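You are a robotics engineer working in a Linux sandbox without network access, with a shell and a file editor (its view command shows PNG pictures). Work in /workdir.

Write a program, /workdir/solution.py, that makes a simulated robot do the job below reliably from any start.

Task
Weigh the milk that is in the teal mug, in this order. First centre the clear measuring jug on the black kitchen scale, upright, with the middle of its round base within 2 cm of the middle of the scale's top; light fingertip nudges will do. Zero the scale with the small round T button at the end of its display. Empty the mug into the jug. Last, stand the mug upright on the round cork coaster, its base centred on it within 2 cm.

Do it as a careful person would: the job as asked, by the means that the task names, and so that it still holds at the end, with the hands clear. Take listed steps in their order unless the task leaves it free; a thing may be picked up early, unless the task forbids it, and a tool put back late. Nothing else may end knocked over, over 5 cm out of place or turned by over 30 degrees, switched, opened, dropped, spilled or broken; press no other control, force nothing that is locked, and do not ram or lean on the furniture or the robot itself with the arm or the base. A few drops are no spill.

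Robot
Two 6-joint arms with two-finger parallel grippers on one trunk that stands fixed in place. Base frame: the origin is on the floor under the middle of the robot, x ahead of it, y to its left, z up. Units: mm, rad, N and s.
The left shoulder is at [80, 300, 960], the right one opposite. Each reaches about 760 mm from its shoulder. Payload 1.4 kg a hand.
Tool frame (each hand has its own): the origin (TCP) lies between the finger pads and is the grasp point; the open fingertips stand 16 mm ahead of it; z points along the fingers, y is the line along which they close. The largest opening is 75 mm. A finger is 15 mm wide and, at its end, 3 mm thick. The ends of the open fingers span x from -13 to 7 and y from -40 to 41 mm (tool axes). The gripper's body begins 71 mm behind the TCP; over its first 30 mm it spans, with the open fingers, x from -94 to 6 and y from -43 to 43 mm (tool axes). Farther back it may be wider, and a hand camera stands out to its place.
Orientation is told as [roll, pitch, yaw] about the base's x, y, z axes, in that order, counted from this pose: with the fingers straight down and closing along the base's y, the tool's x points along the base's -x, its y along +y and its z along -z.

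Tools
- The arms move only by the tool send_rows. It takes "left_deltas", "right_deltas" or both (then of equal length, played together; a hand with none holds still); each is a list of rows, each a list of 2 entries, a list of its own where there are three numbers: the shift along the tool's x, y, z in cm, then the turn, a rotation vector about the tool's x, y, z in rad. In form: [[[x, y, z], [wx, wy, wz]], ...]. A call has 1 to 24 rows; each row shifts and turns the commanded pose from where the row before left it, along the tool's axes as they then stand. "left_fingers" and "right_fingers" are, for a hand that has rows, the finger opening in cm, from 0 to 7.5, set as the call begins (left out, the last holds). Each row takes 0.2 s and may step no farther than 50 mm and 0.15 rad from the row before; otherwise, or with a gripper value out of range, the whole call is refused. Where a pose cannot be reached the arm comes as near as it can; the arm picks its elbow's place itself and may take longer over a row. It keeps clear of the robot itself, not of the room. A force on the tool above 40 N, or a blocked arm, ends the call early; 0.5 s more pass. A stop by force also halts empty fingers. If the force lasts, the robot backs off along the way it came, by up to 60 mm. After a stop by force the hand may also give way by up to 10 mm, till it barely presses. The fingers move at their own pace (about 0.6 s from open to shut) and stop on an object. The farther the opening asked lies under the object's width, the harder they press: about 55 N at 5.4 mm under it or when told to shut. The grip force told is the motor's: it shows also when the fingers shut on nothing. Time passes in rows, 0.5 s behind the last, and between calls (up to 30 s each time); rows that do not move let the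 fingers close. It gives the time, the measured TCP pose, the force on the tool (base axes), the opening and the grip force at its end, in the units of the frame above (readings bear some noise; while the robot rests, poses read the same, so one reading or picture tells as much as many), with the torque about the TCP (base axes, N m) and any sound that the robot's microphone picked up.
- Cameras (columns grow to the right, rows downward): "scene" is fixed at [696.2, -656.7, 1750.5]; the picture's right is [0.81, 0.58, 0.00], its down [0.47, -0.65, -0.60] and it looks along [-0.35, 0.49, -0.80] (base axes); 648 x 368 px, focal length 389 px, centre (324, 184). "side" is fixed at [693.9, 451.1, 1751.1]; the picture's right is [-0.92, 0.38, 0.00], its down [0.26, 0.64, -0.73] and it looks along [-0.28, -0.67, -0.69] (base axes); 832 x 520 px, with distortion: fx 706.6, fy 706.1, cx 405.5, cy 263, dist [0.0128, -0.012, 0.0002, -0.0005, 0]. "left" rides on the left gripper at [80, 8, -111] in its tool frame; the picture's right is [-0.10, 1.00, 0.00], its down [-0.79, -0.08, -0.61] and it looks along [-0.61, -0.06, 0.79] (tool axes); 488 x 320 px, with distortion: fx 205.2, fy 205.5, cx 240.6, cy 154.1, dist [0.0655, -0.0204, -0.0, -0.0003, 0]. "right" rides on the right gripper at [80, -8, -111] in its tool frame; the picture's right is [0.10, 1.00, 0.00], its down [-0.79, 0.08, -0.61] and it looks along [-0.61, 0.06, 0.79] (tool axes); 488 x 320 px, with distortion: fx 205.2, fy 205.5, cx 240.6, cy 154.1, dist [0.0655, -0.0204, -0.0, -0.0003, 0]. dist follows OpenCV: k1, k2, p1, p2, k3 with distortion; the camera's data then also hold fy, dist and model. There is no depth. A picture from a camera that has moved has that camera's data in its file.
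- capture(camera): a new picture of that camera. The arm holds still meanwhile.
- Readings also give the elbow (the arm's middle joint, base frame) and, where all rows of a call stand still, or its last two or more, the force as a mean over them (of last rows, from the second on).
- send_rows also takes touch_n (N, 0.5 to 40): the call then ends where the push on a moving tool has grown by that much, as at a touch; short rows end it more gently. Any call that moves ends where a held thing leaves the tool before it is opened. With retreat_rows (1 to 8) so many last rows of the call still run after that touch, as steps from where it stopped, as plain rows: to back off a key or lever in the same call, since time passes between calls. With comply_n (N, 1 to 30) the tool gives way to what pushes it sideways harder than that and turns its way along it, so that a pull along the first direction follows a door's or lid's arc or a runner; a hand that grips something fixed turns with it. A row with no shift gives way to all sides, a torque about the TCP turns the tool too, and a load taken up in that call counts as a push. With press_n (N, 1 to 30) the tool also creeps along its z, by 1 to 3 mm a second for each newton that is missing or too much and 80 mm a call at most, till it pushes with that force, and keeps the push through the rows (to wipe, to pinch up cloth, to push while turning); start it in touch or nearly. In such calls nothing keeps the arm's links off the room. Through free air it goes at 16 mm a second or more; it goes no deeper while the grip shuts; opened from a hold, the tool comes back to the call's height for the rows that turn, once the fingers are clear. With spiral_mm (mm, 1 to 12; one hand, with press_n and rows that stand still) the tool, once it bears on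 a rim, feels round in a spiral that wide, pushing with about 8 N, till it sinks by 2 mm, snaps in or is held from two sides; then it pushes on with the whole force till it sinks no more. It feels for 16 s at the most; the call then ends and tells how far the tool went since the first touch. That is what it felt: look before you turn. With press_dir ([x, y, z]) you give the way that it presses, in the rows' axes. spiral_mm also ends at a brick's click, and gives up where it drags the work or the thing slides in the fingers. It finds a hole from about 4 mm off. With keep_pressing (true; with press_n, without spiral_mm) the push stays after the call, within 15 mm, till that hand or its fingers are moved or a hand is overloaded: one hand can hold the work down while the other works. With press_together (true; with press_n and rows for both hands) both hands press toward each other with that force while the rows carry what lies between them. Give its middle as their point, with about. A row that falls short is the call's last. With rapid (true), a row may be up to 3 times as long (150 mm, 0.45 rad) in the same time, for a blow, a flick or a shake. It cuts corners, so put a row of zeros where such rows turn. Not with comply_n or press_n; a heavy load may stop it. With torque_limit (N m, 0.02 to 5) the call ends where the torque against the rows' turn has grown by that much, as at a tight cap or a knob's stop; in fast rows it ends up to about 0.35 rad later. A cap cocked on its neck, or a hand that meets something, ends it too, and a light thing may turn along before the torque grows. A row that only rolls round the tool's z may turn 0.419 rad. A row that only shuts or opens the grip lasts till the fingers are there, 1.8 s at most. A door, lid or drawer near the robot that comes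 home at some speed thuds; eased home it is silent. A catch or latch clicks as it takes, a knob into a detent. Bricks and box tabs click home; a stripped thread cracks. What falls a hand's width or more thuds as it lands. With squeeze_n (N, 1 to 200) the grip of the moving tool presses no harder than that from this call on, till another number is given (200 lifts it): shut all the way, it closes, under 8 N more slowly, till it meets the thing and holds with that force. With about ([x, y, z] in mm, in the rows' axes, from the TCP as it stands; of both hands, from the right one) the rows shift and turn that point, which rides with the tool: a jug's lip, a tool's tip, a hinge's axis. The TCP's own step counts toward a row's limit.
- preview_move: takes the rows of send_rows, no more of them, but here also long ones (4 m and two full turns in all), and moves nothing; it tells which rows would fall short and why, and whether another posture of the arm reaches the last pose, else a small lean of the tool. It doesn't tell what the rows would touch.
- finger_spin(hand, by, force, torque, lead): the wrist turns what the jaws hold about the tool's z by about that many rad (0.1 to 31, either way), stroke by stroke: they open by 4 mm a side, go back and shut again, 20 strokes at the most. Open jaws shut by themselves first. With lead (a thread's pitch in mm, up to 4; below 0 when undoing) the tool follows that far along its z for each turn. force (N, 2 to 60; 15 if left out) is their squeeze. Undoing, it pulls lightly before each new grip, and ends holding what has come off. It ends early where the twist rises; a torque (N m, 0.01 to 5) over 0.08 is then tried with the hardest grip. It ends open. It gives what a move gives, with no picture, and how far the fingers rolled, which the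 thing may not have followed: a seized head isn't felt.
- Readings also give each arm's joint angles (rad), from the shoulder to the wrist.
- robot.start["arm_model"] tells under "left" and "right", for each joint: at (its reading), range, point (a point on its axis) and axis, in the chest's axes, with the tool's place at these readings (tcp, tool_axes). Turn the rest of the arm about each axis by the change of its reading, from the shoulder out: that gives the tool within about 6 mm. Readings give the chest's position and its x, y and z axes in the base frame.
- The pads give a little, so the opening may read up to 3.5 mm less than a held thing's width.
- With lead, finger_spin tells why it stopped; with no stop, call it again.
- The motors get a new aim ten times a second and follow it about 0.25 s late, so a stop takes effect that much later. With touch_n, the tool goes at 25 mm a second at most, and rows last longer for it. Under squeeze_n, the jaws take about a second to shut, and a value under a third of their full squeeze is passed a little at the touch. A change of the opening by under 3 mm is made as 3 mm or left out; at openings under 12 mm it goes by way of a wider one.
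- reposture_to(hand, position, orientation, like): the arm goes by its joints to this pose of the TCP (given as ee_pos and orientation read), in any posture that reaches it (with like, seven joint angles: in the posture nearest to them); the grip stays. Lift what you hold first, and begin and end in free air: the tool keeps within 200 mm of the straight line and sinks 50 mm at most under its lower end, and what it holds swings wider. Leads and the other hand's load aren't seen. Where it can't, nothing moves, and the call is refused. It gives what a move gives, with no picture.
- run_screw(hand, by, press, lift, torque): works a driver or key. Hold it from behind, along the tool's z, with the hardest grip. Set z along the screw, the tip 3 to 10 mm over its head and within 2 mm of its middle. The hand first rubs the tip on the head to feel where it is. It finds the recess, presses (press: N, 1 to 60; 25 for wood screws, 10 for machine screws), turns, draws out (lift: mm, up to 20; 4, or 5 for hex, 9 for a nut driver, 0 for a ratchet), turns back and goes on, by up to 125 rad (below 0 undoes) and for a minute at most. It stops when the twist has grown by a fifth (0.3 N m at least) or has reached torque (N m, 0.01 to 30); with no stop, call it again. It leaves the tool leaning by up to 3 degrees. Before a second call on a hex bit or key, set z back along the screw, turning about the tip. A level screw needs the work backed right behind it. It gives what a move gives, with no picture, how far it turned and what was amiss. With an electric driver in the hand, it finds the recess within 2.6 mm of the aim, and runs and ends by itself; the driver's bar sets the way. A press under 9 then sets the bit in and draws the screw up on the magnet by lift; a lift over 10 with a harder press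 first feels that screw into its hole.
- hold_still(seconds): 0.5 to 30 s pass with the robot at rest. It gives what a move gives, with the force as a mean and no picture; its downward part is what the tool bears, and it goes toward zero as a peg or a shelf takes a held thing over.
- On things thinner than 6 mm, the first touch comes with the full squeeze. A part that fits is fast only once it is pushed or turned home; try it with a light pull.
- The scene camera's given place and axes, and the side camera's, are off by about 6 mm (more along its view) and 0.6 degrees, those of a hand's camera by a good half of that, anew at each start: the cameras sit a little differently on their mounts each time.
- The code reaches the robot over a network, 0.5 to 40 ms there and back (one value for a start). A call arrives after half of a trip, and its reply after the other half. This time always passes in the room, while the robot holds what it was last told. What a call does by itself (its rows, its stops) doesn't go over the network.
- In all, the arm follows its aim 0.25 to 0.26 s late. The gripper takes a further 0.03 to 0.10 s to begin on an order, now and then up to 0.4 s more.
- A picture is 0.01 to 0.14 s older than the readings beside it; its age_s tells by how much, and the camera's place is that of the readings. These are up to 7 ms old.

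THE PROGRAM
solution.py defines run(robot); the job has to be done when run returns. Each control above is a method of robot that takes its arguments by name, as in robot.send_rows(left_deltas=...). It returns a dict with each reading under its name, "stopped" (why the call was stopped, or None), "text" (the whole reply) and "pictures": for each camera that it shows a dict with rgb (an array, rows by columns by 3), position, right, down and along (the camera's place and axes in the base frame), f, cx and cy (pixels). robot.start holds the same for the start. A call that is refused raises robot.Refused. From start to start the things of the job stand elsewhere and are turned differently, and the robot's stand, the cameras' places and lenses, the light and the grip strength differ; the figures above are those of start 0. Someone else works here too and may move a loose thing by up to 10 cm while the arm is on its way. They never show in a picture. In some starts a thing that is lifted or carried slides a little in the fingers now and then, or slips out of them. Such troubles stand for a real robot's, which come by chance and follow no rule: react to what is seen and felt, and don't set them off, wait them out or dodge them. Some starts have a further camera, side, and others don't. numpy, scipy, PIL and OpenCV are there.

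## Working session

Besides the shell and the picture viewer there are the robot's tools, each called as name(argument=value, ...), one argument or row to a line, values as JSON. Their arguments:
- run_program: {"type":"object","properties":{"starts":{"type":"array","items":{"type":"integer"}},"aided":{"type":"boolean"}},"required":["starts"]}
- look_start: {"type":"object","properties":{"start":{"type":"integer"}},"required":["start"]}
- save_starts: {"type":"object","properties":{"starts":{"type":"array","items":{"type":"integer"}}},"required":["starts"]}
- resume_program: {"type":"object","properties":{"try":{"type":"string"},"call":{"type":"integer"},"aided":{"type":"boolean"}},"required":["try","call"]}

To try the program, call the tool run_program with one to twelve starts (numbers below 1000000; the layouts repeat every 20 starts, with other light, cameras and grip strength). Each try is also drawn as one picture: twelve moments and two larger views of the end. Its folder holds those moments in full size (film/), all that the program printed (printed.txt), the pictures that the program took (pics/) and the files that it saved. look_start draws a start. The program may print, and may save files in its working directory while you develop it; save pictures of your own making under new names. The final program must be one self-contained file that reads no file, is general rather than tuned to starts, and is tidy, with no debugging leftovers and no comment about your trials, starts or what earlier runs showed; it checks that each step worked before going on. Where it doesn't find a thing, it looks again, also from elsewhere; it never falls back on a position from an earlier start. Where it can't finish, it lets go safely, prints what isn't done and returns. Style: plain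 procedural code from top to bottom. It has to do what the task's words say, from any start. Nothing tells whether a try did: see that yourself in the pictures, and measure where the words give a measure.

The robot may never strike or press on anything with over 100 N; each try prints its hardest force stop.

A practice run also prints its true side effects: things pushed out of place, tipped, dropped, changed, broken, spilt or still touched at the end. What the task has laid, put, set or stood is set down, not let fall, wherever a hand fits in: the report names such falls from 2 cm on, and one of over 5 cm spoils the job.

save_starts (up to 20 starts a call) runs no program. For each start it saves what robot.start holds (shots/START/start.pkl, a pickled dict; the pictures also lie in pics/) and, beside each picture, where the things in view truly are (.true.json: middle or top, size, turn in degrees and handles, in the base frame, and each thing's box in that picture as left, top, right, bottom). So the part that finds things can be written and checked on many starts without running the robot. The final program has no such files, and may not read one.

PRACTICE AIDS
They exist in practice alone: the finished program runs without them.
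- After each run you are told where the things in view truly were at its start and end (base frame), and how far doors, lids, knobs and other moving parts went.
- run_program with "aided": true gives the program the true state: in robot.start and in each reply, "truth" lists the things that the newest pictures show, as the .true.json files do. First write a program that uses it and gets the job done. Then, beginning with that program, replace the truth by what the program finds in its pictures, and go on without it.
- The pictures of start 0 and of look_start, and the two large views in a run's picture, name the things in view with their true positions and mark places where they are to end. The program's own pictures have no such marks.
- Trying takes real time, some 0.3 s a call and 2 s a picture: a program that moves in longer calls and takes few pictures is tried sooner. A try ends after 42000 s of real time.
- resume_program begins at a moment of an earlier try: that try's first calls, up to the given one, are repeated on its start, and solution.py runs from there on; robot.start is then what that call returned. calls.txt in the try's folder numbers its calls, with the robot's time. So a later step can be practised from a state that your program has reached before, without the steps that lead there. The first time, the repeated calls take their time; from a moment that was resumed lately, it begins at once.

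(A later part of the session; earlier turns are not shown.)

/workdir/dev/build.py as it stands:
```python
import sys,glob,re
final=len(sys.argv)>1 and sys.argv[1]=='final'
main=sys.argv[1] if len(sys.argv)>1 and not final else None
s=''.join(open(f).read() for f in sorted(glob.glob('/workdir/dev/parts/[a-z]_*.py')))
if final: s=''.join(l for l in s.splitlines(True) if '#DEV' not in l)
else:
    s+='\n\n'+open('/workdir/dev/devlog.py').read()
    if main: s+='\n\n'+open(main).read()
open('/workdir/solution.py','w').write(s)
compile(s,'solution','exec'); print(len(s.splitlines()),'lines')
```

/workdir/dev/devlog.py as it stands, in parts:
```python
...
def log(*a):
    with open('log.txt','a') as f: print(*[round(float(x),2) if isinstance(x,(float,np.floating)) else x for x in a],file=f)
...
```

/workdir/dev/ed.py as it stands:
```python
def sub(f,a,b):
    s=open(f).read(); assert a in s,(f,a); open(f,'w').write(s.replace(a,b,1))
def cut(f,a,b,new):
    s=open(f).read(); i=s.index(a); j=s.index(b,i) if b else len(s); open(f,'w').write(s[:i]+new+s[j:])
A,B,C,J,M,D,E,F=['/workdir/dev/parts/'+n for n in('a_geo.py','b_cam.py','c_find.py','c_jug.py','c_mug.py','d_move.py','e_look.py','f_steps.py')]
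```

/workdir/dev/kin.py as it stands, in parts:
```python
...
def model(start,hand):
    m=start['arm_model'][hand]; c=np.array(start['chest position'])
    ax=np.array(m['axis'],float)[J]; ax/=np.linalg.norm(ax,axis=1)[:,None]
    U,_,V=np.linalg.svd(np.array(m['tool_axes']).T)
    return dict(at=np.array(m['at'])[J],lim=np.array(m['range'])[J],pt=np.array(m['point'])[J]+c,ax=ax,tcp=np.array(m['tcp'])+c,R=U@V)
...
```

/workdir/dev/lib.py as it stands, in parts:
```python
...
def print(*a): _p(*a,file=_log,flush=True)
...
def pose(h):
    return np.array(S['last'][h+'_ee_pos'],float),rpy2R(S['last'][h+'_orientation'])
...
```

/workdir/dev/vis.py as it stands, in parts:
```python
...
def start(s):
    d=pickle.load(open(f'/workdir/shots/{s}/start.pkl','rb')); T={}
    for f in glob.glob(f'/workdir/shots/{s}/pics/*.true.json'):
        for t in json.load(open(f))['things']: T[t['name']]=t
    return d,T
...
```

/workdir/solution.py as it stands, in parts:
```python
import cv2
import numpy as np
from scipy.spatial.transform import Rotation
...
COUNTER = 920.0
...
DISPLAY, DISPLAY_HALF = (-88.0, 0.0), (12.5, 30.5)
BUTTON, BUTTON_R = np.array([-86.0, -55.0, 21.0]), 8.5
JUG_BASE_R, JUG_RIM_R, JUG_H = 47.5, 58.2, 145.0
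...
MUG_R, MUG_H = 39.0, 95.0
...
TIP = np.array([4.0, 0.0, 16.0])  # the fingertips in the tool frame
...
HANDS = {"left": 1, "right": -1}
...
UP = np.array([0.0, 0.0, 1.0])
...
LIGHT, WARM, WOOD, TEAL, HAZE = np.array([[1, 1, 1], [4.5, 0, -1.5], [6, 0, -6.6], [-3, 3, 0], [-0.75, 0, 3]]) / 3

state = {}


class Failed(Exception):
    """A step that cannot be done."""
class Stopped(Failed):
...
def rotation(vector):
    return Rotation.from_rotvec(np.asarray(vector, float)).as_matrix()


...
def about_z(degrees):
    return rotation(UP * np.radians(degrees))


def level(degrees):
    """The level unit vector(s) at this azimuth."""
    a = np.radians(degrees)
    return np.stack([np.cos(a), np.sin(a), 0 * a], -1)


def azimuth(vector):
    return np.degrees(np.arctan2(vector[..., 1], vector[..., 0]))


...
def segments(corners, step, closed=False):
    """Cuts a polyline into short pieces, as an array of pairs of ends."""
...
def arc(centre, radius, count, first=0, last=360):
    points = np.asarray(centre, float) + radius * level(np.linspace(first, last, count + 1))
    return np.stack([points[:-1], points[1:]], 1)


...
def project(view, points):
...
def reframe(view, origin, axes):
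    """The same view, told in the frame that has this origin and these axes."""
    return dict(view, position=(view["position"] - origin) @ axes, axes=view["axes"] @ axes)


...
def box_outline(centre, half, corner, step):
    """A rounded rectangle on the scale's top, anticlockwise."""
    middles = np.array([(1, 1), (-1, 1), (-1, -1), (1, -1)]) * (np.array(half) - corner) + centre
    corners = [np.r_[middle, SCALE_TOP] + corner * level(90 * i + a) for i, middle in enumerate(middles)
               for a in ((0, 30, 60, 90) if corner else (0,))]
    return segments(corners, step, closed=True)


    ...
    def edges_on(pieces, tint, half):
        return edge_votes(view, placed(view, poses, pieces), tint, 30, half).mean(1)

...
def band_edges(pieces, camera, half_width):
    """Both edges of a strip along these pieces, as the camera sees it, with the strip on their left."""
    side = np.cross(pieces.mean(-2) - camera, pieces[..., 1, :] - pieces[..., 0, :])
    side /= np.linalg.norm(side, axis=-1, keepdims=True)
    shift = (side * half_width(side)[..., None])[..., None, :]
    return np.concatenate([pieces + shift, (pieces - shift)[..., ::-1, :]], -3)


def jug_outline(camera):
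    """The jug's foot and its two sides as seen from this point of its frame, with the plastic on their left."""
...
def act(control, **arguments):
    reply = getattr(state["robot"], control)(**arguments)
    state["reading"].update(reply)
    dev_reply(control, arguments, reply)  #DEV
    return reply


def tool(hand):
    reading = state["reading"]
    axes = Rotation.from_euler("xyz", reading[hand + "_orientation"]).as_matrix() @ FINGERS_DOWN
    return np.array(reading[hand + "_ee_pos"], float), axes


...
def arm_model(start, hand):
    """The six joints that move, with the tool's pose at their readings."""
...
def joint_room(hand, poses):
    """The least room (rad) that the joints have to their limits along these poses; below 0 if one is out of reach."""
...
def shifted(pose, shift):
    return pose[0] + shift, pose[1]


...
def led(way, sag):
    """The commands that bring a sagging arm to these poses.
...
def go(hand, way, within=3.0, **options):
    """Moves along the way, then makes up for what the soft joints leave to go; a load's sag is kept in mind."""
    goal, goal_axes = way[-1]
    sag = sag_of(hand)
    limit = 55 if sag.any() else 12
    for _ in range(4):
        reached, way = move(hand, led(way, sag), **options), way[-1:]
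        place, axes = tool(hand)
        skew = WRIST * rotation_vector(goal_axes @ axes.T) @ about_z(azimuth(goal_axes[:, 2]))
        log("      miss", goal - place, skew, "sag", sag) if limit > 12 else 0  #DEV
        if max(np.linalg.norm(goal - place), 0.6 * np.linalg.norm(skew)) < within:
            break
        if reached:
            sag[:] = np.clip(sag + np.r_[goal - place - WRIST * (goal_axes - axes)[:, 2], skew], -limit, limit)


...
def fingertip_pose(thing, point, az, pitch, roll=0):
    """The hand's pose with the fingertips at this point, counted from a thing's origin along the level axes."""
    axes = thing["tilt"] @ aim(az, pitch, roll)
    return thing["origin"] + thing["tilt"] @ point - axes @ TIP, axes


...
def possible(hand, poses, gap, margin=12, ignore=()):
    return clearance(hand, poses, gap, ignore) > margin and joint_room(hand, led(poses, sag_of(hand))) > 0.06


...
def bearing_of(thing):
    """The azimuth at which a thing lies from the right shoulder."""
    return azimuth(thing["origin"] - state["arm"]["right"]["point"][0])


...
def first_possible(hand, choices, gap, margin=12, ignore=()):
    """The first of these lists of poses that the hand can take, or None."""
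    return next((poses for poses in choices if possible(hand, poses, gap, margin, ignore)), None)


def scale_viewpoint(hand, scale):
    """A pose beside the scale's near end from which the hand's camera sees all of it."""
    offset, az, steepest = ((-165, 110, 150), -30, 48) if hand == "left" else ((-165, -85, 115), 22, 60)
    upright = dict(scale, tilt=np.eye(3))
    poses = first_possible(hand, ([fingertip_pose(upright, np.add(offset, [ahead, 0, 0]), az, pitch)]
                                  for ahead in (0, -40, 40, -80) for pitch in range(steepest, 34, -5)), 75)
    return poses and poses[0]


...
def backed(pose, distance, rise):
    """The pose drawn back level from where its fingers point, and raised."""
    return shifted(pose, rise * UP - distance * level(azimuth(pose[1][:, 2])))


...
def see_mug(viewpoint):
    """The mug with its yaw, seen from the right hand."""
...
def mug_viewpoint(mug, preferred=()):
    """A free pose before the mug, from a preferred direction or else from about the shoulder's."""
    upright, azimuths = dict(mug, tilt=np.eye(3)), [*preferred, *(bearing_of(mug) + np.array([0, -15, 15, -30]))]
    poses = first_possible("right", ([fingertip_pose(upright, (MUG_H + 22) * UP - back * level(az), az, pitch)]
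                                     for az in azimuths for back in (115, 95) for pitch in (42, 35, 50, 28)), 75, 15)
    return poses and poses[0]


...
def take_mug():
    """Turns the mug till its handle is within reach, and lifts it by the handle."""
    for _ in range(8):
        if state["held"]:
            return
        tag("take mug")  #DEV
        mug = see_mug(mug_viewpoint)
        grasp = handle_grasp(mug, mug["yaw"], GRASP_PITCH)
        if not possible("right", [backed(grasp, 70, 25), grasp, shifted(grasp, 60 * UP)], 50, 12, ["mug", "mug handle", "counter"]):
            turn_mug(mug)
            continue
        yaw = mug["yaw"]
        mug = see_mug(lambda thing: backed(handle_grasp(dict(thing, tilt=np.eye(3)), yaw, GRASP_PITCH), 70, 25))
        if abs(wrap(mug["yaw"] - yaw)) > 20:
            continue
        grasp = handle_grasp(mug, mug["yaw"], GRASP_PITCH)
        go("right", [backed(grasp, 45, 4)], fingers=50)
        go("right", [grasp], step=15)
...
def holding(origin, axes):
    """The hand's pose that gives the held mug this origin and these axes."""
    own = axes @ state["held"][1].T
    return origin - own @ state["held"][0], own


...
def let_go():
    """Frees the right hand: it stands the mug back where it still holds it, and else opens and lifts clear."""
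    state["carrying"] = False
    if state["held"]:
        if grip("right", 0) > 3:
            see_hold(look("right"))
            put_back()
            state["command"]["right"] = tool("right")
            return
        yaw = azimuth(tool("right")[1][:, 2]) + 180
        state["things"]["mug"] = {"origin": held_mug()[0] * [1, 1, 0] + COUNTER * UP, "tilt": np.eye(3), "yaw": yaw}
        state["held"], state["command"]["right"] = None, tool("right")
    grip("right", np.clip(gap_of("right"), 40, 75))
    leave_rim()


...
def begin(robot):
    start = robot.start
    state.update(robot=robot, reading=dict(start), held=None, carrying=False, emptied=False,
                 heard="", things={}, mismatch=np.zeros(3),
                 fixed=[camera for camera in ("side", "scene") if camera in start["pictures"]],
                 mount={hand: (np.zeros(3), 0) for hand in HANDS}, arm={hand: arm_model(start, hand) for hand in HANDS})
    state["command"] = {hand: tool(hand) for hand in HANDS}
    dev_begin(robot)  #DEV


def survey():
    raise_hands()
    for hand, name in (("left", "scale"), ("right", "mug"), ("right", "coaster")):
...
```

```bash
cd /workdir && for r in runs/018_* runs/024_*; do echo == $r; grep -A14 "at handle" $r/log.txt | grep "hold\|g 9\|g 10" | head -1 | sed 's/.* g /g /'; grep "   hold" $r/log.txt | sed 's/.*tcp//; s/(array.*//' | awk '{printf "%s | ", $0} END {print ""}' | sed 's/  */ /g; s/pitch//g' | cut -c1-520; done; cat runs/024_start63/calls.txt | sed -n '128,140p' | cut -c1-250; ls runs/024_start63
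```

```text
== runs/018_start60
g 10.1 55.0
 [61.3 0. 54. ]  34.09 foot [-1.2 6.8] | [61.3 0. 54. ]  34.09 foot [ 0.3 -0.9] | [61.3 0. 54. ]  34.09 foot [ 0.2 -1.3] | [61.3 0. 54. ]  34.09 foot [ 1.1 -1.6] | [61.3 0. 54. ]  34.09 foot [ 1. -2.8] | [61.3 0. 54. ]  34.09 foot [ 1.7 -2.5] | [61.3 0. 54. ]  34.09 foot [ 2.5 -2.7] | [62.9 1.8 55.3]  28.52 foot [ 2. -6.1] | [62.9 1.8 55.3]  28.52 foot [ 1. -0.2] | [62.9 1.8 55.3]  28.52 foot [ 1.1 -0.2] | [62.9 1.8 55.3]  28.52 foot [-0. -0.1] | [62.9 1.8 55.3]  28.52 foot [-0.8 -0.4] | [62.9 1.8 55.3]  28.52 foot
== runs/018_start62
g 10.1 52.7
 [58.7 0.9 59.5]  30.76 foot [-0.8 -4.8] | [58.7 0.9 59.5]  30.76 foot [ 0.1 -0.8] | [58.7 0.9 59.5]  30.76 foot [ 0.7 -0.7] | [58.7 0.9 59.5]  30.76 foot [0.7 0.7] | [58.7 0.9 59.5]  30.76 foot [0.4 0.9] | [58.7 0.9 59.5]  30.76 foot [0.6 0.1] | [58.7 0.9 59.5]  30.76 foot [ 0.1 -0.5] | [58.7 0.9 59.5]  30.76 foot [1.6 0.4] | [58.7 0.9 59.5]  30.76 foot [ 0.4 -1.1] | [58.7 0.9 59.5]  30.76 foot [-0. -0.3] | [58.7 0.9 59.5]  30.76 foot [ 0.1 -0.9] | [58.7 0.9 59.5]  30.76 foot [ 0.3 -0.8] | [58.7 0.9 59.5]  30.76 f
== runs/018_start63
g 9.9 51.8
 [55. -0.3 57.5]  28.51 foot [-0.1 -5.9] | [55. -0.3 57.5]  28.51 foot [ 0.4 -2.5] | [55. -0.3 57.5]  28.51 foot [ 0.3 -2.6] | [55. -0.3 57.5]  28.51 foot [ 0.6 -1. ] | [55. -0.3 57.5]  28.51 foot [ 1.2 -1.1] | [55. -0.3 57.5]  28.51 foot [ 1.2 -2.8] | [55. -0.3 57.5]  28.51 foot [ 0.6 -0.8] | [55. -0.3 57.5]  28.51 foot [ 3.2 -0.4] | [58. -1.3 60.1]  26.98 foot [-0.7 -4.3] | [58. -1.3 60.1]  26.98 foot [ 0.2 -0.1] | [58. -1.3 60.1]  26.98 foot [ 0.2 -0.9] | [58. -1.3 60.1]  26.98 foot [ 0.7 -1.5] | [58. -1.3 60.1]
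== runs/018_start66
g 9.6 60.0
 [57.9 -0. 55.5]  30.0 foot [-2.7 2.3] | [57.9 -0. 55.5]  30.0 foot [-2.6 3.3] | [57.9 -0. 55.5]  30.0 foot [-2.6 3.2] | [58.5 -1.3 52.2]  30.43 foot [-2.4 5. ] | [58.5 -1.3 52.2]  30.43 foot [-0.3 -0.7] | [58.5 -1.3 52.2]  30.43 foot [ 0.4 -0.3] | [58.5 -1.3 52.2]  30.43 foot [ 1.2 -0.1] | [58.5 -1.3 52.2]  30.43 foot [ 1.7 -0.4] | [58.5 -1.3 52.2]  30.43 foot [1.5 0.1] | [58.5 -1.3 52.2]  30.43 foot [ 1.4 -0.7] | [58.5 -1.3 52.2]  30.43 foot [ 1.7 -0. ] | [58.5 -1.3 52.2]  30.43 foot [-0.9 -0.6] | [58.5 -1.3 52.2
== runs/018_start68
g 9.4 58.8
 [57.9 0. 55.5]  30.0 foot [0.7 0.3] | [57.9 0. 55.5]  30.0 foot [0.6 0.4] | [57.9 0. 55.5]  30.0 foot [ 0.2 -0.5] | [57.9 0. 55.5]  30.0 foot [ 1.5 -0.1] | [57.9 0. 55.5]  30.0 foot [1.4 1. ] | [57.9 0. 55.5]  30.0 foot [1.9 0.9] | [57.9 0. 55.5]  30.0 foot [-1.1 0.6] | [57.9 0. 55.5]  30.0 foot [-0.3 0.8] | [57.9 0. 55.5]  30.0 foot [0. 0.9] | [57.9 0. 55.5]  30.0 foot [-0.9 1.2] | [57.9 0. 55.5]  30.0 foot [-1.6 0.2] | [57.9 0. 55.5]  30.0 foot [0.1 0.9] | [57.9 0. 55.5]  30.0 foot [1.5 0.4] | [57.9 0. 55.5]  30
== runs/018_start73
g 9.9 60.3
 [57.9 0. 55.5]  30.0 foot [-2.3 -1.7] | [57.9 0. 55.5]  30.0 foot [-1.6 -2.8] | [57.9 0. 55.5]  30.0 foot [-1.8 -1.8] | [57.9 0. 55.5]  30.0 foot [-1.6 -1.6] | [57.9 0. 55.5]  30.0 foot [-2.2 -1.4] | [57.9 0. 55.5]  30.0 foot [-1.6 -2.3] | [57.9 0. 55.5]  30.0 foot [-0.6 -1.8] | [57.9 0. 55.5]  30.0 foot [-1.4 -2. ] | [57.9 0. 55.5]  30.0 foot [-1.7 -1.6] | [57.9 0. 55.5]  30.0 foot [-1.1 -1.8] | [57.9 0. 55.5]  30.0 foot [-0.5 -1.1] | [57.9 0. 55.5]  30.0 foot [-1.7 -1.1] | [57.9 0. 55.5]  30.0 foot [-2. -1.8] | 
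== runs/018_start75
g 9.9 50.9
 [55.8 1.2 56.3]  27.47 foot [ 4.1 -4.3] | [55.8 1.2 56.3]  27.47 foot [ 0.3 -3.4] | [52.6 0.8 58.6]  23.86 foot [ 0.5 -8.5] | [52.6 0.8 58.6]  23.86 foot [-0.2 1.2] | [52.6 0.8 58.6]  23.86 foot [-0.3 1. ] | [52.6 0.8 58.6]  23.86 foot [-0.8 1.2] | [52.6 0.8 58.6]  23.86 foot [-0.9 0.5] | [52.6 0.8 58.6]  23.86 foot [ 1.5 -0.2] | [52.6 0.8 58.6]  23.86 foot [0.8 1.1] | [52.6 0.8 58.6]  23.86 foot [0.5 1.1] | [52.6 0.8 58.6]  23.86 foot [-1.7 1.4] | [52.6 0.8 58.6]  23.86 foot [ 1.5 -0.1] | [52.6 0.8 58.6]  23.86 f
== runs/018_start79
g 9.8 53.7
 [57.9 0. 55.5]  30.0 foot [ 2.2 -3.3] | [53.4 0.2 57.3]  29.45 foot [ 2.3 -5.3] | [53.4 0.2 57.3]  29.45 foot [ 0.2 -0.2] | [53.4 0.2 57.3]  29.45 foot [ 0.3 -0.3] | [53.4 0.2 57.3]  29.45 foot [-0.2 0.3] | [53.4 0.2 57.3]  29.45 foot [0.7 0.6] | [53.4 0.2 57.3]  29.45 foot [0.9 0.1] | [53.4 0.2 57.3]  29.45 foot [1.4 2. ] | [53.4 0.2 57.3]  29.45 foot [1.1 0.9] | [53.4 0.2 57.3]  29.45 foot [-1.7 -0.3] | [53.4 0.2 57.3]  29.45 foot [-1.3 -0.2] | [53.4 0.2 57.3]  29.45 foot [0.3 0.2] | [53.4 0.2 57.3]  29.45 foot 
== runs/024_start62
g 9.7 53.0
 [55.6 0.6 56.1]  25.2 30.0 | [54.6 0.2 58. ]  28.67 28.67 | [54.1 0.7 58.5]  29.31 28.67 | [53.6 0.4 57.2]  25.73 28.67 | [54.8 0.8 57.6]  25.45 25.45 | [59.3 -0.5 58.2]  25.3 25.45 | [58.8 -0. 56.3]  22.02 22.02 | [57.2 0.7 57.9]  24.28 24.28 | [55.2 0.3 56.3]  23.14 22.02 | [54.4 1. 55.7]  22.87 23.14 | [53.2 0.2 57.7]  25.97 23.14 | [55.2 -0. 56.4]  23.81 23.81 | [59.4 -0.7 57.8]  24.41 25.97 | [59.3 -0.5 57.2]  23.61 23.61 | [61. 1.9 58. ]  23.62 24.41 | [61.9 1.4 58.4]  24.2 23.62 | [62. 0.9 57.8]  23.52 23.5
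== runs/024_start63
g 9.9 52.0
 [53.7 -0.6 50.6]  21.7 30.0 | [51.2 -0.8 72.7]  28.61 21.7 | [50.9 -0.8 74.5]  28.61 28.61 | [55.1 0.2 58.4]  29.29 30.0 | [54.1 -0. 59.1]  31.14 31.14 | [50.8 -0.8 71.7]  24.01 29.29 | [51.6 -0.5 74.6]  20.94 24.01 | [51.3 -0.5 74.7]  21.2 21.2 | [55.3 0.6 54.1]  24.79 30.0 | [54. 0.8 58.5]  30.98 30.98 | [51.7 0.4 59.2]  29.17 29.17 | [52.5 0.4 57.4]  26.65 29.17 | [52.9 0.5 57.6]  26.45 26.45 | [54. 0.8 56.5]  25.4 25.4 | [58.3 1.2 56.6]  23.91 25.4 | [60. -0.8 60.5]  28.42 23.91 | [59.9 0.3 60.3]  27.52 27.52 
== runs/024_start66
g 9.9 60.1
 [58.9 -1. 56.1]  31.11 30.0 | [59.1 -1.2 56.5]  32.05 31.11 | [58.8 -0.9 56.6]  31.97 31.97 | [59.3 -1. 55.1]  30.84 31.97 | [59.6 -1.2 55.4]  30.65 30.65 | [60.4 -0.8 55.2]  30.13 30.65 | [61.2 -0.6 53.2]  27.3 30.13 | [60.9 -1. 54.6]  29.59 29.59 | [60.8 -1.3 53.2]  27.48 27.3 | [60. -0.8 55.6]  30.77 29.59 | [60.4 -1.1 55.4]  30.31 30.31 | [61.1 -0.6 55.3]  30.48 30.48 | [59. -1.1 55.5]  31.44 30.48 | [58.7 -1.1 56.9]  33.0 33.0 | [58.8 -0.6 56.9]  33.08 33.0 | [60.9 -1. 54.8]  29.88 33.0 | [61.3 -1.2 54. ]  28
== runs/024_start70
g 9.6 53.7
 [57.4 -1.2 53.8]  27.95 30.0 | [56.8 -1.1 56.7]  30.73 30.73 | [56.4 -1. 56.3]  30.52 30.52 | [56.3 -0.8 57.5]  31.92 30.73 | [57.6 -0.9 54.7]  29.12 30.52 | [59.1 -0.6 54.8]  29.36 30.0 | [58.4 -0.6 54.9]  29.75 29.36 | [57.8 -1.3 56.6]  32.19 29.36 | [59.1 -0.9 53.8]  29.12 29.12 | [59. -0.3 54.3]  30.04 30.04 | [58.9 -1.2 55.1]  30.7 30.04 | [56.9 -1.1 56.2]  32.72 30.04 | [59.2 -0.4 54.8]  29.93 30.7 | [58.5 -0.6 54.8]  30.32 30.32 | [58.6 -0.5 54.4]  29.98 30.32 | [59.9 -0.2 54.1]  29.3 30.32 | [59.9 -0.7 54.
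== runs/024_start71
g 10.0 60.3
 [57.8 -0.9 62.7]  32.69 30.0 | [60. 0.2 61.3]  29.47 32.69 | [60.2 0.2 61.5]  30.01 30.01 | [60.5 0.2 61.8]  30.21 30.01 | [60.9 0.6 61.9]  30.37 30.21 | [60.6 0.5 61.7]  30.87 30.37 | [60.3 1.2 61.1]  29.68 30.37 | [58.8 0.6 62.2]  31.64 31.64 | [61.2 -0.5 61. ]  29.37 29.68 | [60.3 -0.2 61.5]  30.25 30.25 | [59.7 0.8 62. ]  30.82 30.25 | [60.2 0.4 61.3]  30.11 30.25 | [59.3 0.7 60.5]  28.95 30.82 | [59.1 -0.1 62.3]  31.42 30.11 | [57.8 0.1 61.8]  31.46 31.46 | [59. 0.5 63.3]  32.52 31.42 | [58.3 -0.7 62.8]  32.4
== runs/024_start77
g 10.2 56.4
 [62.5 -2. 65.4]  36.25 30.0 | [62.4 -1.9 59.4]  34.23 34.23 | [62.3 -1.9 60.3]  35.26 35.26 | [63.5 -2.4 57.7]  32.19 34.23 | [63.6 -1.9 57.1]  31.77 32.19 | [65.1 -0.5 56.8]  30.74 32.19 | [64.3 -2.2 57.3]  32.05 31.77 | [63.2 -0.6 58.1]  33.07 33.07 | [64.8 -2.4 58.7]  32.95 33.07 | [62. -0.5 59.3]  33.94 33.94 | [60.2 -2.1 59.9]  35.47 33.94 | [63.7 -2.1 59.1]  33.51 33.94 | [63.1 -1.1 59.9]  34.19 33.51 | [63. -1.2 59.9]  34.26 33.51 | [61.9 -2.8 58.5]  33.25 34.26 | [60.2 -2.6 57.7]  32.64 33.25 | [60.5 -2.5 
128 138.2 s capture
129 139.4 s send_rows
130 139.4 s capture
131 140.2 s send_rows
132 140.2 s capture
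133 140.2 s capture
134 143.3 s send_rows
135 143.3 s capture
136 144.4 s send_rows
137 144.4 s capture
138 145.3 s send_rows
139 145.3 s capture
140 146.3 s send_rows
calls.txt
film
film.png
log.txt
pics
printed.txt
shots.pkl
solution.py
state10.pkl
state109.pkl
state132.pkl
state147.pkl
state157.pkl
state169.pkl
state173.pkl
state177.pkl
state187.pkl
state199.pkl
state209.pkl
state231.pkl
state242.pkl
state246.pkl
state258.pkl
state262.pkl
state281.pkl
state303.pkl
state32.pkl
state42.pkl
state44.pkl
state55.pkl
state80.pkl
```

```bash
cd /workdir && for r in $(grep -l "left the tool" runs/*/log.txt); do echo "== $r"; grep -v "shot\|miss" $r | grep -B5 -A1 "left the tool" | sed 's/array//g; s/  */ /g' | cut -c1-150 | head -16; done
```

```text
== runs/012_start12/log.txt
 see scale [505.3 -48.7 3.4 8.7 -4.9 0.5] 0.95 -true [ 3.9 -11.6 16.5]
 see jug [ 0. 0.8 18. ] 0.52 0.36 true (([-1.1, 2.5]), 105.0, 0) digits 1
## pour call 80
 pour [11.8 15.3 60. 90. ]
 travel 0 0
 !! stopped in row 9 (right hand): the held thing left the tool; the commanded pose is now the measured one []
 81 95.9 r [ 478.7 -264.6 1166.3] e [ 7.9 -50.4 -58.9] [ 0.1 1.3 -28.9] F [-1.0, 0.4, -0.3] g 0.0 44.5
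== runs/015_start42/log.txt
 see scale [500.9 -63.5 -1.8 9.9 -0.6 -2.3] 0.95 -true [ 6.8 -15.1 18.2]
 see jug [-1.8 -3.2 18. ] 0.59 0.33 true (([-0.9, -2.4]), 106.0, 0) digits 1
## pour call 65
 pour 1.25 [14.3 50. 90. ]
 travel 0 40
 !! stopped in row 4 (right hand): the held thing left the tool; the commanded pose is now the measured one []
 66 87.4 r [ 508.1 -236.1 1137. ] e [ 62. -24.7 -93.5] [ -2.8 -0.2 -52.6] F [0.9, -0.6, 0.0] g 0.0 40.5
== runs/015_start54/log.txt
 73 91.0 r [ 507.1 -292.9 991.5] e [0.7 1.8 3.4] [-0.1 -0.4 -0. ] F [3.7, 1.0, 2.2] g 50.0 0.1
 74 92.3 r [ 549.7 -300.7 988.5] e [-1.8 1.4 -0.5] [ 0.1 -0.2 -0.3] F [-4.0, 0.3, -0.7] g 50.0 0.0
 at handle (([ 609. , -317.4, 920. ]), 167.0, 0)
 75 93.7 r [ 550.2 -301.2 989.8] e [0. 0. 0.] [0. 0. 0.] F [-3.2, 0.1, -0.2] g 9.6 58.9
 76 95.2 r [ 542. -301.8 999.3] e [-14.3 1.4 -46.6] [-0.1 8. 0.2] F [1.8, -0.3, -6.8] g 9.6 58.9
 !! stopped in row 3 (right hand): the held thing left the tool; the commanded pose is now the measured one []
 77 96.5 r [ 560.8 -301.4 1062.6] e [ -3. 2.4 -13.9] [-0.1 2. 0.3] F [-0.6, 0.1, -1.8] g 0.0 44.8
== runs/016_start42/log.txt
 66 84.5 r [ 511.3 -242.9 1044.5] e [ -9.4 -0.5 -46.3] [-1.8 7.9 1.1] F [0.9, -0.4, -5.4] g 11.1 0.3
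 true (([ 561. , -257.4, 916. ]), 167.0, 21)
 !! stopped in row 1 (right hand): the held thing left the tool; the commanded pose is now the measured one []
 68 85.7 r [ 521.2 -242.2 1087.1] e [ 0.5 0.2 -13.7] [-0.2 1.4 0.7] F [-0.3, -0.8, -1.0] g 0.0 41.1
the right arm was stopped: stopped in row 1 (right hand): the held thing left the tool; the commanded pose is now the measured one
 true (([ 541.1, -254.3, 920. ]), 158.0, 0)
== runs/017_start42/log.txt
 hold [-0. -0.5 0. -1.7 1.2 0.2] 0.5 0.4 tcp [58.3 -0.3 54.9] pitch 28.34 (([ 488.8, -484.9, 962. ]), 156.0, 2)
 lifted (([ 488.8, -484.9, 962. ]), 156.0, 2)
## stand call 191
 hold [-0.3 -0.2 0. -2.8 0. 1.3] 0.53 0.47 tcp [58.3 -0.3 54.9] pitch 28.34 (([ 488.8, -484.9, 962. ]), 156.0, 2)
 travel 0 0
 !! stopped in row 5 (right hand): the held thing left the tool; the commanded pose is now the measured one []
 193 206.8 r [ 445.7 -420. 1092.6] e [ -8.7 -62.6 -19.9] [ -5.8 -12.6 -0.4] F [0.5, 0.0, 1.0] g 0.0 40.5
== runs/018_start62/log.txt
 522 532.9 r [ 520.4 -75.6 1137.2] e [10.1 3.9 28. ] [ 1.6 -5.6 0.3] F [7.0, 1.8, 4.9] g 2.2 27.1
 523 533.6 r [ 519.7 -75.1 1136.4] e [10.3 3.1 34.5] [ 1.7 -6.8 0.4] F [-7.5, -3.0, -6.1] g 2.2 27.8
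 524 534.3 r [ 520.3 -73.4 1136.6] e [ 9.4 2.8 34.7] [ 1.6 -6.7 0.4] F [-7.9, -2.1, -7.6] g 2.2 26.5
 see scale [500.5 -63.7 -1.6 10.4 -0.4 -2.1] 0.92 -true [ 5.5 -14.7 17.6]
 see jug [ 28.5 -20.8 18. ] 0.33 0.2 true (([ 7.9, -1.4]), 74.0, 20) digits 2
 !! stopped in row 5 (right hand): the held thing left the tool; the commanded pose is now the measured one []
 526 538.1 r [ 503.7 -56. 1151. ] e [12.4 -2.6 14.4] [ 1.4 -3.1 0.5] F [0.6, -0.5, -0.9] g 0.0 40.5
== runs/024_start63/log.txt
 hold 0.52 0.48 tcp [58.3 1.2 56.6] pitch 23.91 25.4 (([ 537.3, -320.1, 995. ]), 171.0, 4)
 138 145.3 r [ 488.8 -302.7 1078.9] e [ -24.1 -57.1 -120.1] [ -5.2 9.9 -52. ] F [0.1, 1.2, -6.9] g 9.9 51.9
 hold 0.58 0.5 tcp [60. -0.8 60.5] pitch 28.42 23.91 (([ 540.5, -301. , 1015. ]), 180.0, 4)
 140 146.3 r [ 489.5 -292.6 1107.6] e [-23.4 -47. -91.4] [ -4. 9. -43.1] F [-6.7, 2.0, -9.8] g 9.9 51.7
 hold 0.65 0.58 tcp [59.9 0.3 60.3] pitch 27.52 27.52 (([ 540.3, -281.9, 1046. ]), -171.0, 4)
 !! stopped in row 2 (right hand): the held thing left the tool; the commanded pose is now the measured one [('heard', 'thud')]
 142 147.4 r [ 502.5 -281.4 1164.8] e [-10.4 -35.8 -34.2] [ -0.8 2.1 -33.5] F [1.9, -0.1, 1.4] g 0.0 40.6
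== runs/024_start70/log.txt
 93 116.5 r [ 638.8 -360.2 987.2] e [-19.2 2.8 -74.1] [ 1.1 11.5 0.6] F [-5.4, -0.4, -8.9] g 9.6 53.8
 hold 0.63 0.45 tcp [56.3 -0.8 57.5] pitch 31.92 30.73 (([ 693.8, -375. , 922. ]), 165.0, 5)
 95 117.3 r [ 640.5 -360.1 995.5] e [-17.5 2.9 -65.8] [ 1. 10.5 0.6] F [0.2, 0.4, -6.6] g 9.6 54.1
 hold 0.68 0.46 tcp [57.6 -0.9 54.7] pitch 29.12 30.52 (([ 695.8, -376. , 932. ]), 165.0, 4)
 97 118.3 r [ 657.5 -361.8 1043.3] e [ -5.7 1.6 -36.4] [0.4 5.8 0.3] F [7.3, -0.3, -1.3] g 11.8 0.3
 !! stopped in row 1 (right hand): the held thing left the tool; the commanded pose is now the measured one []
 99 118.7 r [ 660.9 -362.4 1065.7] e [0. 0. 0.] [0. 0. 0.] F [-1.9, -0.2, -2.5] g 0.0 39.8
```

```bash
cd /workdir && python - <<'E'
import glob,re
import numpy as np
for r in sorted(glob.glob('runs/01[5-8]_*')+glob.glob('runs/024_*')):
    L=open(r+'/log.txt').read().splitlines()
    sc=[]
    for i,l in enumerate(L):
        if 'mug yaw' in l:
            for j in range(i,-1,-1):
                if 'see mug' in L[j]:
                    sc.append(float(re.search(r'\] ([\d.]+) -true',L[j]).group(1))); break
    print(r[5:],min(sc) if sc else None, len(sc))
E
```

```text
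015_start42 0.37 5
015_start45 0.77 6
015_start47 0.75 4
015_start50 None 0
015_start51 0.62 6
015_start54 0.63 6
016_start42 None 0
017_start42 0.42 10
017_start50 0.77 6
017_start54 0.65 4
017_start56 0.75 6
017_start57 0.7 4
017_start58 0.83 4
018_start60 0.73 4
018_start62 0.75 12
018_start63 0.72 4
018_start66 0.75 14
018_start68 0.78 4
018_start73 0.63 4
018_start75 0.8 4
018_start79 0.78 4
024_start62 0.8 4
024_start63 0.37 24
024_start66 0.77 4
024_start70 0.85 8
024_start71 0.72 4
024_start77 0.7 4
```

```bash
cd /workdir/dev && cat > /tmp/e.py <<'E'
from ed import *
sub(F,'''        mug = see_mug(mug_viewpoint)
        grasp =''','''        mug = see_mug(mug_viewpoint)
        if state["dropped"] and mug["score"] < 0.55:
            raise Failed("the mug has slipped out of the fingers and fallen over")
        grasp =''')
sub(F,'''        state["held"], state["command"]["right"] = None, tool("right")
''','''        state["held"], state["dropped"], state["command"]["right"] = None, True, tool("right")
''')
sub(F,'''carrying=False, emptied=False,
''','''carrying=False, dropped=False, emptied=False,
''')
E
PYTHONPATH=. python /tmp/e.py && python build.py final && cd .. && awk 'length>120 {print FILENAME": "NR": "length}' solution.py | wc -l; awk 'length>120 {print NR": "length}' solution.py | tr '\n' ' '; python - <<'E'
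import ast,re
s=open('/workdir/solution.py').read(); t=ast.parse(s)
names=[n.name for n in t.body if isinstance(n,(ast.FunctionDef,ast.ClassDef))]
for n in t.body:
    if isinstance(n,ast.Assign):
        for x in ast.walk(n.targets[0]):
            if isinstance(x,ast.Name): names.append(x.id)
print([n for n in names if len(re.findall(r'\b'+n+r'\b',s))<2])
for f in t.body:
    if isinstance(f,ast.FunctionDef):
        st={x.id for x in ast.walk(f) if isinstance(x,ast.Name) and isinstance(x.ctx,ast.Store)}|{a.arg for a in f.args.args}
        ld={x.id for x in ast.walk(f) if isinstance(x,ast.Name) and isinstance(x.ctx,ast.Load)}
        u=st-ld-{'_'}
        if u: print(f.name,u)
print(set(re.findall(r'state\["(\w+)"\]',s)))
E
python -m pyflakes solution.py 2>&1 | head
```

```text
1370 lines
25
20: 125 326: 138 371: 127 372: 130 407: 122 409: 128 423: 126 563: 130 654: 124 666: 124 711: 131 754: 135 758: 123 762: 121 793: 134 895: 121 956: 122 1031: 128 1032: 123 1121: 132 1149: 121 1154: 129 1167: 124 1169: 128 1258: 125 ['run']
{'mount', 'emptied', 'sag', 'held', 'dropped', 'fixed', 'holds', 'arm', 'reading', 'command', 'home', 'heard', 'things', 'robot', 'carrying', 'mismatch'}
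python3.13: No module named pyflakes
```

```bash
cd /workdir && awk 'length>120 {print NR": "$0}' solution.py; cat dev/ed.py
```

```text
20: FINGER = [[-59, 4, -39], [-11.6, -1, 1.2], [3.4, 0, 15], [5.4, 2.7, 14.3], [7.4, 6.4, -15.8], [7.4, 14, -34], [7.4, 22, -54]]
326:         display = np.vstack([segments(side, np.linalg.norm(side[1] - side[0]) / 4) for side in box_outline(DISPLAY, DISPLAY_HALF, 0, 99)])
371:     left, right = ([JUG_BASE_R * level(a) + UP * 5, JUG_RIM_R * level(a) + UP * JUG_H] for a in (facing - half, facing + half))
372:     return arc(UP * 2.5, JUG_BASE_R, 24, facing - half, facing + half), np.vstack([segments(left[::-1], 10), segments(right, 10)])
407:     edges = band_edges(pieces, view["position"], lambda side: np.hypot(4.7, 9.5 * (side * np.cross(UP, outward)).sum(-1)))
409:     for a, b in np.clip(project(view, spot + np.vstack(jug_outline(view["position"] - spot))), -2000, 2000).round().astype(int):
423:     foot = arc(UP * 5 * (1 - np.sqrt(1 - steep ** 2)), radius - 5 * (1 - steep), 14, facing - 0.8 * half, facing + 0.8 * half)
563:             for point, axis, own in zip(model["point"], model["axis"], rotation(model["axis"] * (angles - model["at"])[:, None])):
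654:     act("send_rows", **{hand + "_deltas": [[[0, 0, 0], [0, 0, 0]]] * 2, hand + "_fingers": opening / 10}, squeeze_n=squeeze)
666:     finger = np.vstack([np.linspace(TIP, root, 7) for root in ([7, 0, -70], [7, 23, -70], [-94, 0, -70])]) + [0, gap / 2, 0]
711:         way = [shifted(pose, up * UP - back * level(azimuth(pose[0] - shoulder))) for pose in (start, goal) if back or up] + [goal]
754:         taken = [(state["things"][other]["origin"], size) for other, size in (("scale", 120), ("mug", 50)) if other in state["things"]]
758:     return {"origin": origin, "tilt": axes @ about_z(-pose[2]), "yaw": yaw, "view": view, "score": score} if good else None
762:     """Places where a thing seems to be: as last known, then in view after view, with the hand drawn back to look too."""
793:             if np.linalg.norm(goal[0] - tool(hand)[0]) > (65 if hand == "left" else 20) or np.trace(goal[1].T @ tool(hand)[1]) < 2.97:
895:     return dict(reframe(view, origin - axes @ (COUNTER * UP), axes), pivot=(COUNTER + 55) * UP + [62, 0, 0], slack=slack)
956:     return fingertip_pose(thing, radius * level(az + 90 * side) + ahead * level(az) + (height - 20) * UP, az, pitch, roll)
1031:         way = first_possible("right", ([fingertip_pose(scale, button + rise * UP, scale["yaw"] + az, pitch) for rise in (22, 0)]
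1032:                                        for pitch in (44, 38, 50) for az in (20, 5, 35, -10)), 0, 4, ["scale", "left hand"])
1121:         if not possible("right", [backed(grasp, 70, 25), grasp, shifted(grasp, 60 * UP)], 50, 12, ["mug", "mug handle", "counter"]):
1149:     """The hand's poses as the mug comes over the jug and tips over its lip, so many degrees left of the fingers' way."""
1154:         way.append(holding(rim + above * UP - back * level(az + lip / 2) - axes @ (MUG_R * level(180 + lip) + MUG_H * UP), axes))
1167:                 room = joint_room("right", led(poses, share * state["sag"]) + led(poses[::-1], 0.55 * share * state["sag"]))
1169:                     options.append((min(room, 0.2) + min(clear, 25) / 100 - abs(lip - 85) / 300 - abs(az - 35) / 1000, az, lip))
1258:     poses = first_possible("right", ([fingertip_pose(coaster, 130 * UP - 95 * level(az) + aside * level(az + 90), az, pitch)]
def sub(f,a,b):
    s=open(f).read(); assert a in s,(f,a); open(f,'w').write(s.replace(a,b,1))
def cut(f,a,b,new):
    s=open(f).read(); i=s.index(a); j=s.index(b,i) if b else len(s); open(f,'w').write(s[:i]+new+s[j:])
A,B,C,J,M,D,E,F=['/workdir/dev/parts/'+n for n in('a_geo.py','b_cam.py','c_find.py','c_jug.py','c_mug.py','d_move.py','e_look.py','f_steps.py')]
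```

```bash
cd /workdir/dev && cp -r parts parts_bak_$(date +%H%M) && cat > /tmp/e.py <<'E'
from ed import *
sub(A,'import cv2\n','''"""Weighs the milk: centres the jug on the scale, zeroes it, empties the mug, and stands the mug on the coaster.

The right hand does the work, while the left hand's camera watches the scale and the jug.
"""
import cv2
''')
sub(A,'''FINGER = [[-59, 4, -39], [-11.6, -1, 1.2], [3.4, 0, 15], [5.4, 2.7, 14.3], [7.4, 6.4, -15.8], [7.4, 14, -34], [7.4, 22, -54]]
''','''FINGER = [[-59, 4, -39], [-11.6, -1, 1.2], [3.4, 0, 15], [5.4, 2.7, 14.3],
          [7.4, 6.4, -15.8], [7.4, 14, -34], [7.4, 22, -54]]  # a finger's outline, from its inner face
''')
sub(A,'state = {}\n','state = {}  # what is known of the robot and the things; see begin()\n')
sub(C,'''        display = np.vstack([segments(side, np.linalg.norm(side[1] - side[0]) / 4) for side in box_outline(DISPLAY, DISPLAY_HALF, 0, 99)])
        votes = 0.4 * votes + 0.8 * edges_on(display, -LIGHT, 1.5) \\
            + 0.4 * edges_on(arc(BUTTON - UP, BUTTON_R, 8), None, 1.5)
''','''        sides = box_outline(DISPLAY, DISPLAY_HALF, 0, 99)
        display = np.vstack([segments(side, np.linalg.norm(side[1] - side[0]) / 4) for side in sides])
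        button = arc(BUTTON - UP, BUTTON_R, 8)
        votes = 0.4 * votes + 0.8 * edges_on(display, -LIGHT, 1.5) + 0.4 * edges_on(button, None, 1.5)
''')
sub(J,'''    left, right = ([JUG_BASE_R * level(a) + UP * 5, JUG_RIM_R * level(a) + UP * JUG_H] for a in (facing - half, facing + half))
    return arc(UP * 2.5, JUG_BASE_R, 24, facing - half, facing + half), np.vstack([segments(left[::-1], 10), segments(right, 10)])
''','''    ends = facing - half, facing + half
    left, right = ([JUG_BASE_R * level(a) + UP * 5, JUG_RIM_R * level(a) + UP * JUG_H] for a in ends)
    return arc(UP * 2.5, JUG_BASE_R, 24, *ends), np.vstack([segments(left[::-1], 10), segments(right, 10)])
''')
sub(J,'''    edges = band_edges(pieces, view["position"], lambda side: np.hypot(4.7, 9.5 * (side * np.cross(UP, outward)).sum(-1)))
    apart = np.ones_like(view["free"])
    for a, b in np.clip(project(view, spot + np.vstack(jug_outline(view["position"] - spot))), -2000, 2000).round().astype(int):
''','''    across = np.cross(UP, outward)
    edges = band_edges(pieces, view["position"], lambda side: np.hypot(4.7, 9.5 * (side * across).sum(-1)))
    apart, body = np.ones_like(view["free"]), spot + np.vstack(jug_outline(view["position"] - spot))
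    for a, b in np.clip(project(view, body), -2000, 2000).round().astype(int):
''')
sub(M,'''    foot = arc(UP * 5 * (1 - np.sqrt(1 - steep ** 2)), radius - 5 * (1 - steep), 14, facing - 0.8 * half, facing + 0.8 * half)
    rim = arc(UP * MUG_H, radius - (1.5 if camera[2] > MUG_H else 1), 14, facing + 0.8 * half, facing - 0.8 * half)
''','''    first, last = facing - 0.8 * half, facing + 0.8 * half
    foot = arc(UP * 5 * (1 - np.sqrt(1 - steep ** 2)), radius - 5 * (1 - steep), 14, first, last)
    rim = arc(UP * MUG_H, radius - (1.5 if camera[2] > MUG_H else 1), 14, last, first)
''')
sub(D,'''            for point, axis, own in zip(model["point"], model["axis"], rotation(model["axis"] * (angles - model["at"])[:, None])):
''','''            turns = rotation(model["axis"] * (angles - model["at"])[:, None])
            for point, axis, own in zip(model["point"], model["axis"], turns):
''')
sub(D,'''    act("send_rows", **{hand + "_deltas": [[[0, 0, 0], [0, 0, 0]]] * 2, hand + "_fingers": opening / 10}, squeeze_n=squeeze)
''','''    still = [[[0, 0, 0], [0, 0, 0]]] * 2
    act("send_rows", **{hand + "_deltas": still, hand + "_fingers": opening / 10}, squeeze_n=squeeze)
''')
sub(D,'''    finger = np.vstack([np.linspace(TIP, root, 7) for root in ([7, 0, -70], [7, 23, -70], [-94, 0, -70])]) + [0, gap / 2, 0]
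''','''    roots = [7, 0, -70], [7, 23, -70], [-94, 0, -70]
    finger = np.vstack([np.linspace(TIP, root, 7) for root in roots]) + [0, gap / 2, 0]
''')
sub(D,'''        way = [shifted(pose, up * UP - back * level(azimuth(pose[0] - shoulder))) for pose in (start, goal) if back or up] + [goal]
''','''        detour = [shifted(pose, up * UP - back * level(azimuth(pose[0] - shoulder))) for pose in (start, goal)]
        way = detour + [goal] if back or up else [goal]
''')
sub(E,'''        taken = [(state["things"][other]["origin"], size) for other, size in (("scale", 120), ("mug", 50)) if other in state["things"]]
''','''        things = state["things"]
        taken = [(things[other]["origin"], size) for other, size in (("scale", 120), ("mug", 50)) if other in things]
''')
sub(E,'''    return {"origin": origin, "tilt": axes @ about_z(-pose[2]), "yaw": yaw, "view": view, "score": score} if good else None
''','''    thing = {"origin": origin, "tilt": axes @ about_z(-pose[2]), "yaw": yaw, "view": view, "score": score}
    return thing if good else None
''')
sub(E,'as last known, then in view after view, with the hand drawn back to look too.','as last known, then in view after view, also from the drawn-back hand.')
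sub(E,'''            if np.linalg.norm(goal[0] - tool(hand)[0]) > (65 if hand == "left" else 20) or np.trace(goal[1].T @ tool(hand)[1]) < 2.97:
''','''            place, axes = tool(hand)
            if np.linalg.norm(goal[0] - place) > (65 if hand == "left" else 20) or np.trace(goal[1].T @ axes) < 2.97:
''')
sub(E,'''    return dict(reframe(view, origin - axes @ (COUNTER * UP), axes), pivot=(COUNTER + 55) * UP + [62, 0, 0], slack=slack)
''','''    standing = reframe(view, origin - axes @ (COUNTER * UP), axes)
    return dict(standing, pivot=(COUNTER + 55) * UP + [62, 0, 0], slack=slack)
''')
sub(F,'''    return fingertip_pose(thing, radius * level(az + 90 * side) + ahead * level(az) + (height - 20) * UP, az, pitch, roll)
''','''    point = radius * level(az + 90 * side) + ahead * level(az) + (height - 20) * UP
    return fingertip_pose(thing, point, az, pitch, roll)
''')
sub(F,'''        way = first_possible("right", ([fingertip_pose(scale, button + rise * UP, scale["yaw"] + az, pitch) for rise in (22, 0)]
                                       for pitch in (44, 38, 50) for az in (20, 5, 35, -10)), 0, 4, ["scale", "left hand"])
''','''        ways = ([fingertip_pose(scale, button + rise * UP, scale["yaw"] + az, pitch) for rise in (22, 0)]
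                for pitch in (44, 38, 50) for az in (20, 5, 35, -10))
        way = first_possible("right", ways, 0, 4, ["scale", "left hand"])
''')
sub(F,'''        if not possible("right", [backed(grasp, 70, 25), grasp, shifted(grasp, 60 * UP)], 50, 12, ["mug", "mug handle", "counter"]):
''','''        way = [backed(grasp, 70, 25), grasp, shifted(grasp, 60 * UP)]
        if not possible("right", way, 50, 12, ["mug", "mug handle", "counter"]):
''')
sub(F,'''"""The hand's poses as the mug comes over the jug and tips over its lip, so many degrees left of the fingers' way."""''','''"""The hand's poses as the mug comes over the jug and tips over a lip that many degrees left of the fingers."""''')
sub(F,'''        way.append(holding(rim + above * UP - back * level(az + lip / 2) - axes @ (MUG_R * level(180 + lip) + MUG_H * UP), axes))
''','''        own_lip = MUG_R * level(180 + lip) + MUG_H * UP
        way.append(holding(rim + above * UP - back * level(az + lip / 2) - axes @ own_lip, axes))
''')
sub(F,'''                room = joint_room("right", led(poses, share * state["sag"]) + led(poses[::-1], 0.55 * share * state["sag"]))
                if room > 0.03:
                    options.append((min(room, 0.2) + min(clear, 25) / 100 - abs(lip - 85) / 300 - abs(az - 35) / 1000, az, lip))
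''','''                sag = share * state["sag"]
                room = joint_room("right", led(poses, sag) + led(poses[::-1], 0.55 * sag))
                if room > 0.03:
                    merit = min(room, 0.2) + min(clear, 25) / 100 - abs(lip - 85) / 300 - abs(az - 35) / 1000
                    options.append((merit, az, lip))
''')
sub(F,'''    poses = first_possible("right", ([fingertip_pose(coaster, 130 * UP - 95 * level(az) + aside * level(az + 90), az, pitch)]
                                     for aside in (105, -105, 75, -75, 0) for pitch in (50, 44)), 10, 25)
''','''    choices = ([fingertip_pose(coaster, 130 * UP - 95 * level(az) + aside * level(az + 90), az, pitch)]
               for aside in (105, -105, 75, -75, 0) for pitch in (50, 44))
    poses = first_possible("right", choices, 10, 25)
''')
sub(F,'''    upright, azimuths = dict(mug, tilt=np.eye(3)), [*preferred, *(bearing_of(mug) + np.array([0, -15, 15, -30]))]
    poses = first_possible("right", ([fingertip_pose(upright, (MUG_H + 22) * UP - back * level(az), az, pitch)]
                                     for az in azimuths for back in (115, 95) for pitch in (42, 35, 50, 28)), 75, 15)
''','''    mug, azimuths = dict(mug, tilt=np.eye(3)), [*preferred, *(bearing_of(mug) + np.array([0, -15, 15, -30]))]
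    choices = ([fingertip_pose(mug, (MUG_H + 22) * UP - back * level(az), az, pitch)]
               for az in azimuths for back in (115, 95) for pitch in (42, 35, 50, 28))
    poses = first_possible("right", choices, 75, 15)
''')
sub(E,'''    upright = dict(scale, tilt=np.eye(3))
    poses = first_possible(hand, ([fingertip_pose(upright, np.add(offset, [ahead, 0, 0]), az, pitch)]
                                  for ahead in (0, -40, 40, -80) for pitch in range(steepest, 34, -5)), 75)
''','''    choices = ([fingertip_pose(dict(scale, tilt=np.eye(3)), np.add(offset, [ahead, 0, 0]), az, pitch)]
               for ahead in (0, -40, 40, -80) for pitch in range(steepest, 34, -5))
    poses = first_possible(hand, choices, 75)
''')
cut(F,'''    state.update(robot=robot''','''    state["command"] = {hand''','''    state.update(
        robot=robot, reading=dict(start), heard="",
        fixed=[camera for camera in ("side", "scene") if camera in start["pictures"]],
        arm={hand: arm_model(start, hand) for hand in HANDS},
        mount={hand: (np.zeros(3), 0) for hand in HANDS},  # each hand camera's shift on its mount, and how sure it is
        mismatch=np.zeros(3),  # from the left hand's readings to the right one's
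        things={},
        held=None,  # the mug's origin and axes in the right hand's tool frame
        carrying=False, dropped=False, emptied=False)
''')
E
PYTHONPATH=. python /tmp/e.py && python build.py final && cd .. && awk 'length>120 {print NR": "length}' solution.py; grep -n "DEV\|log(\|dev_\|true(\|tag(" solution.py
```

```text
1400 lines
321:    bright = np.clip(np.log((view["light"] + 20) / 125), -0.6, 0.6)
```

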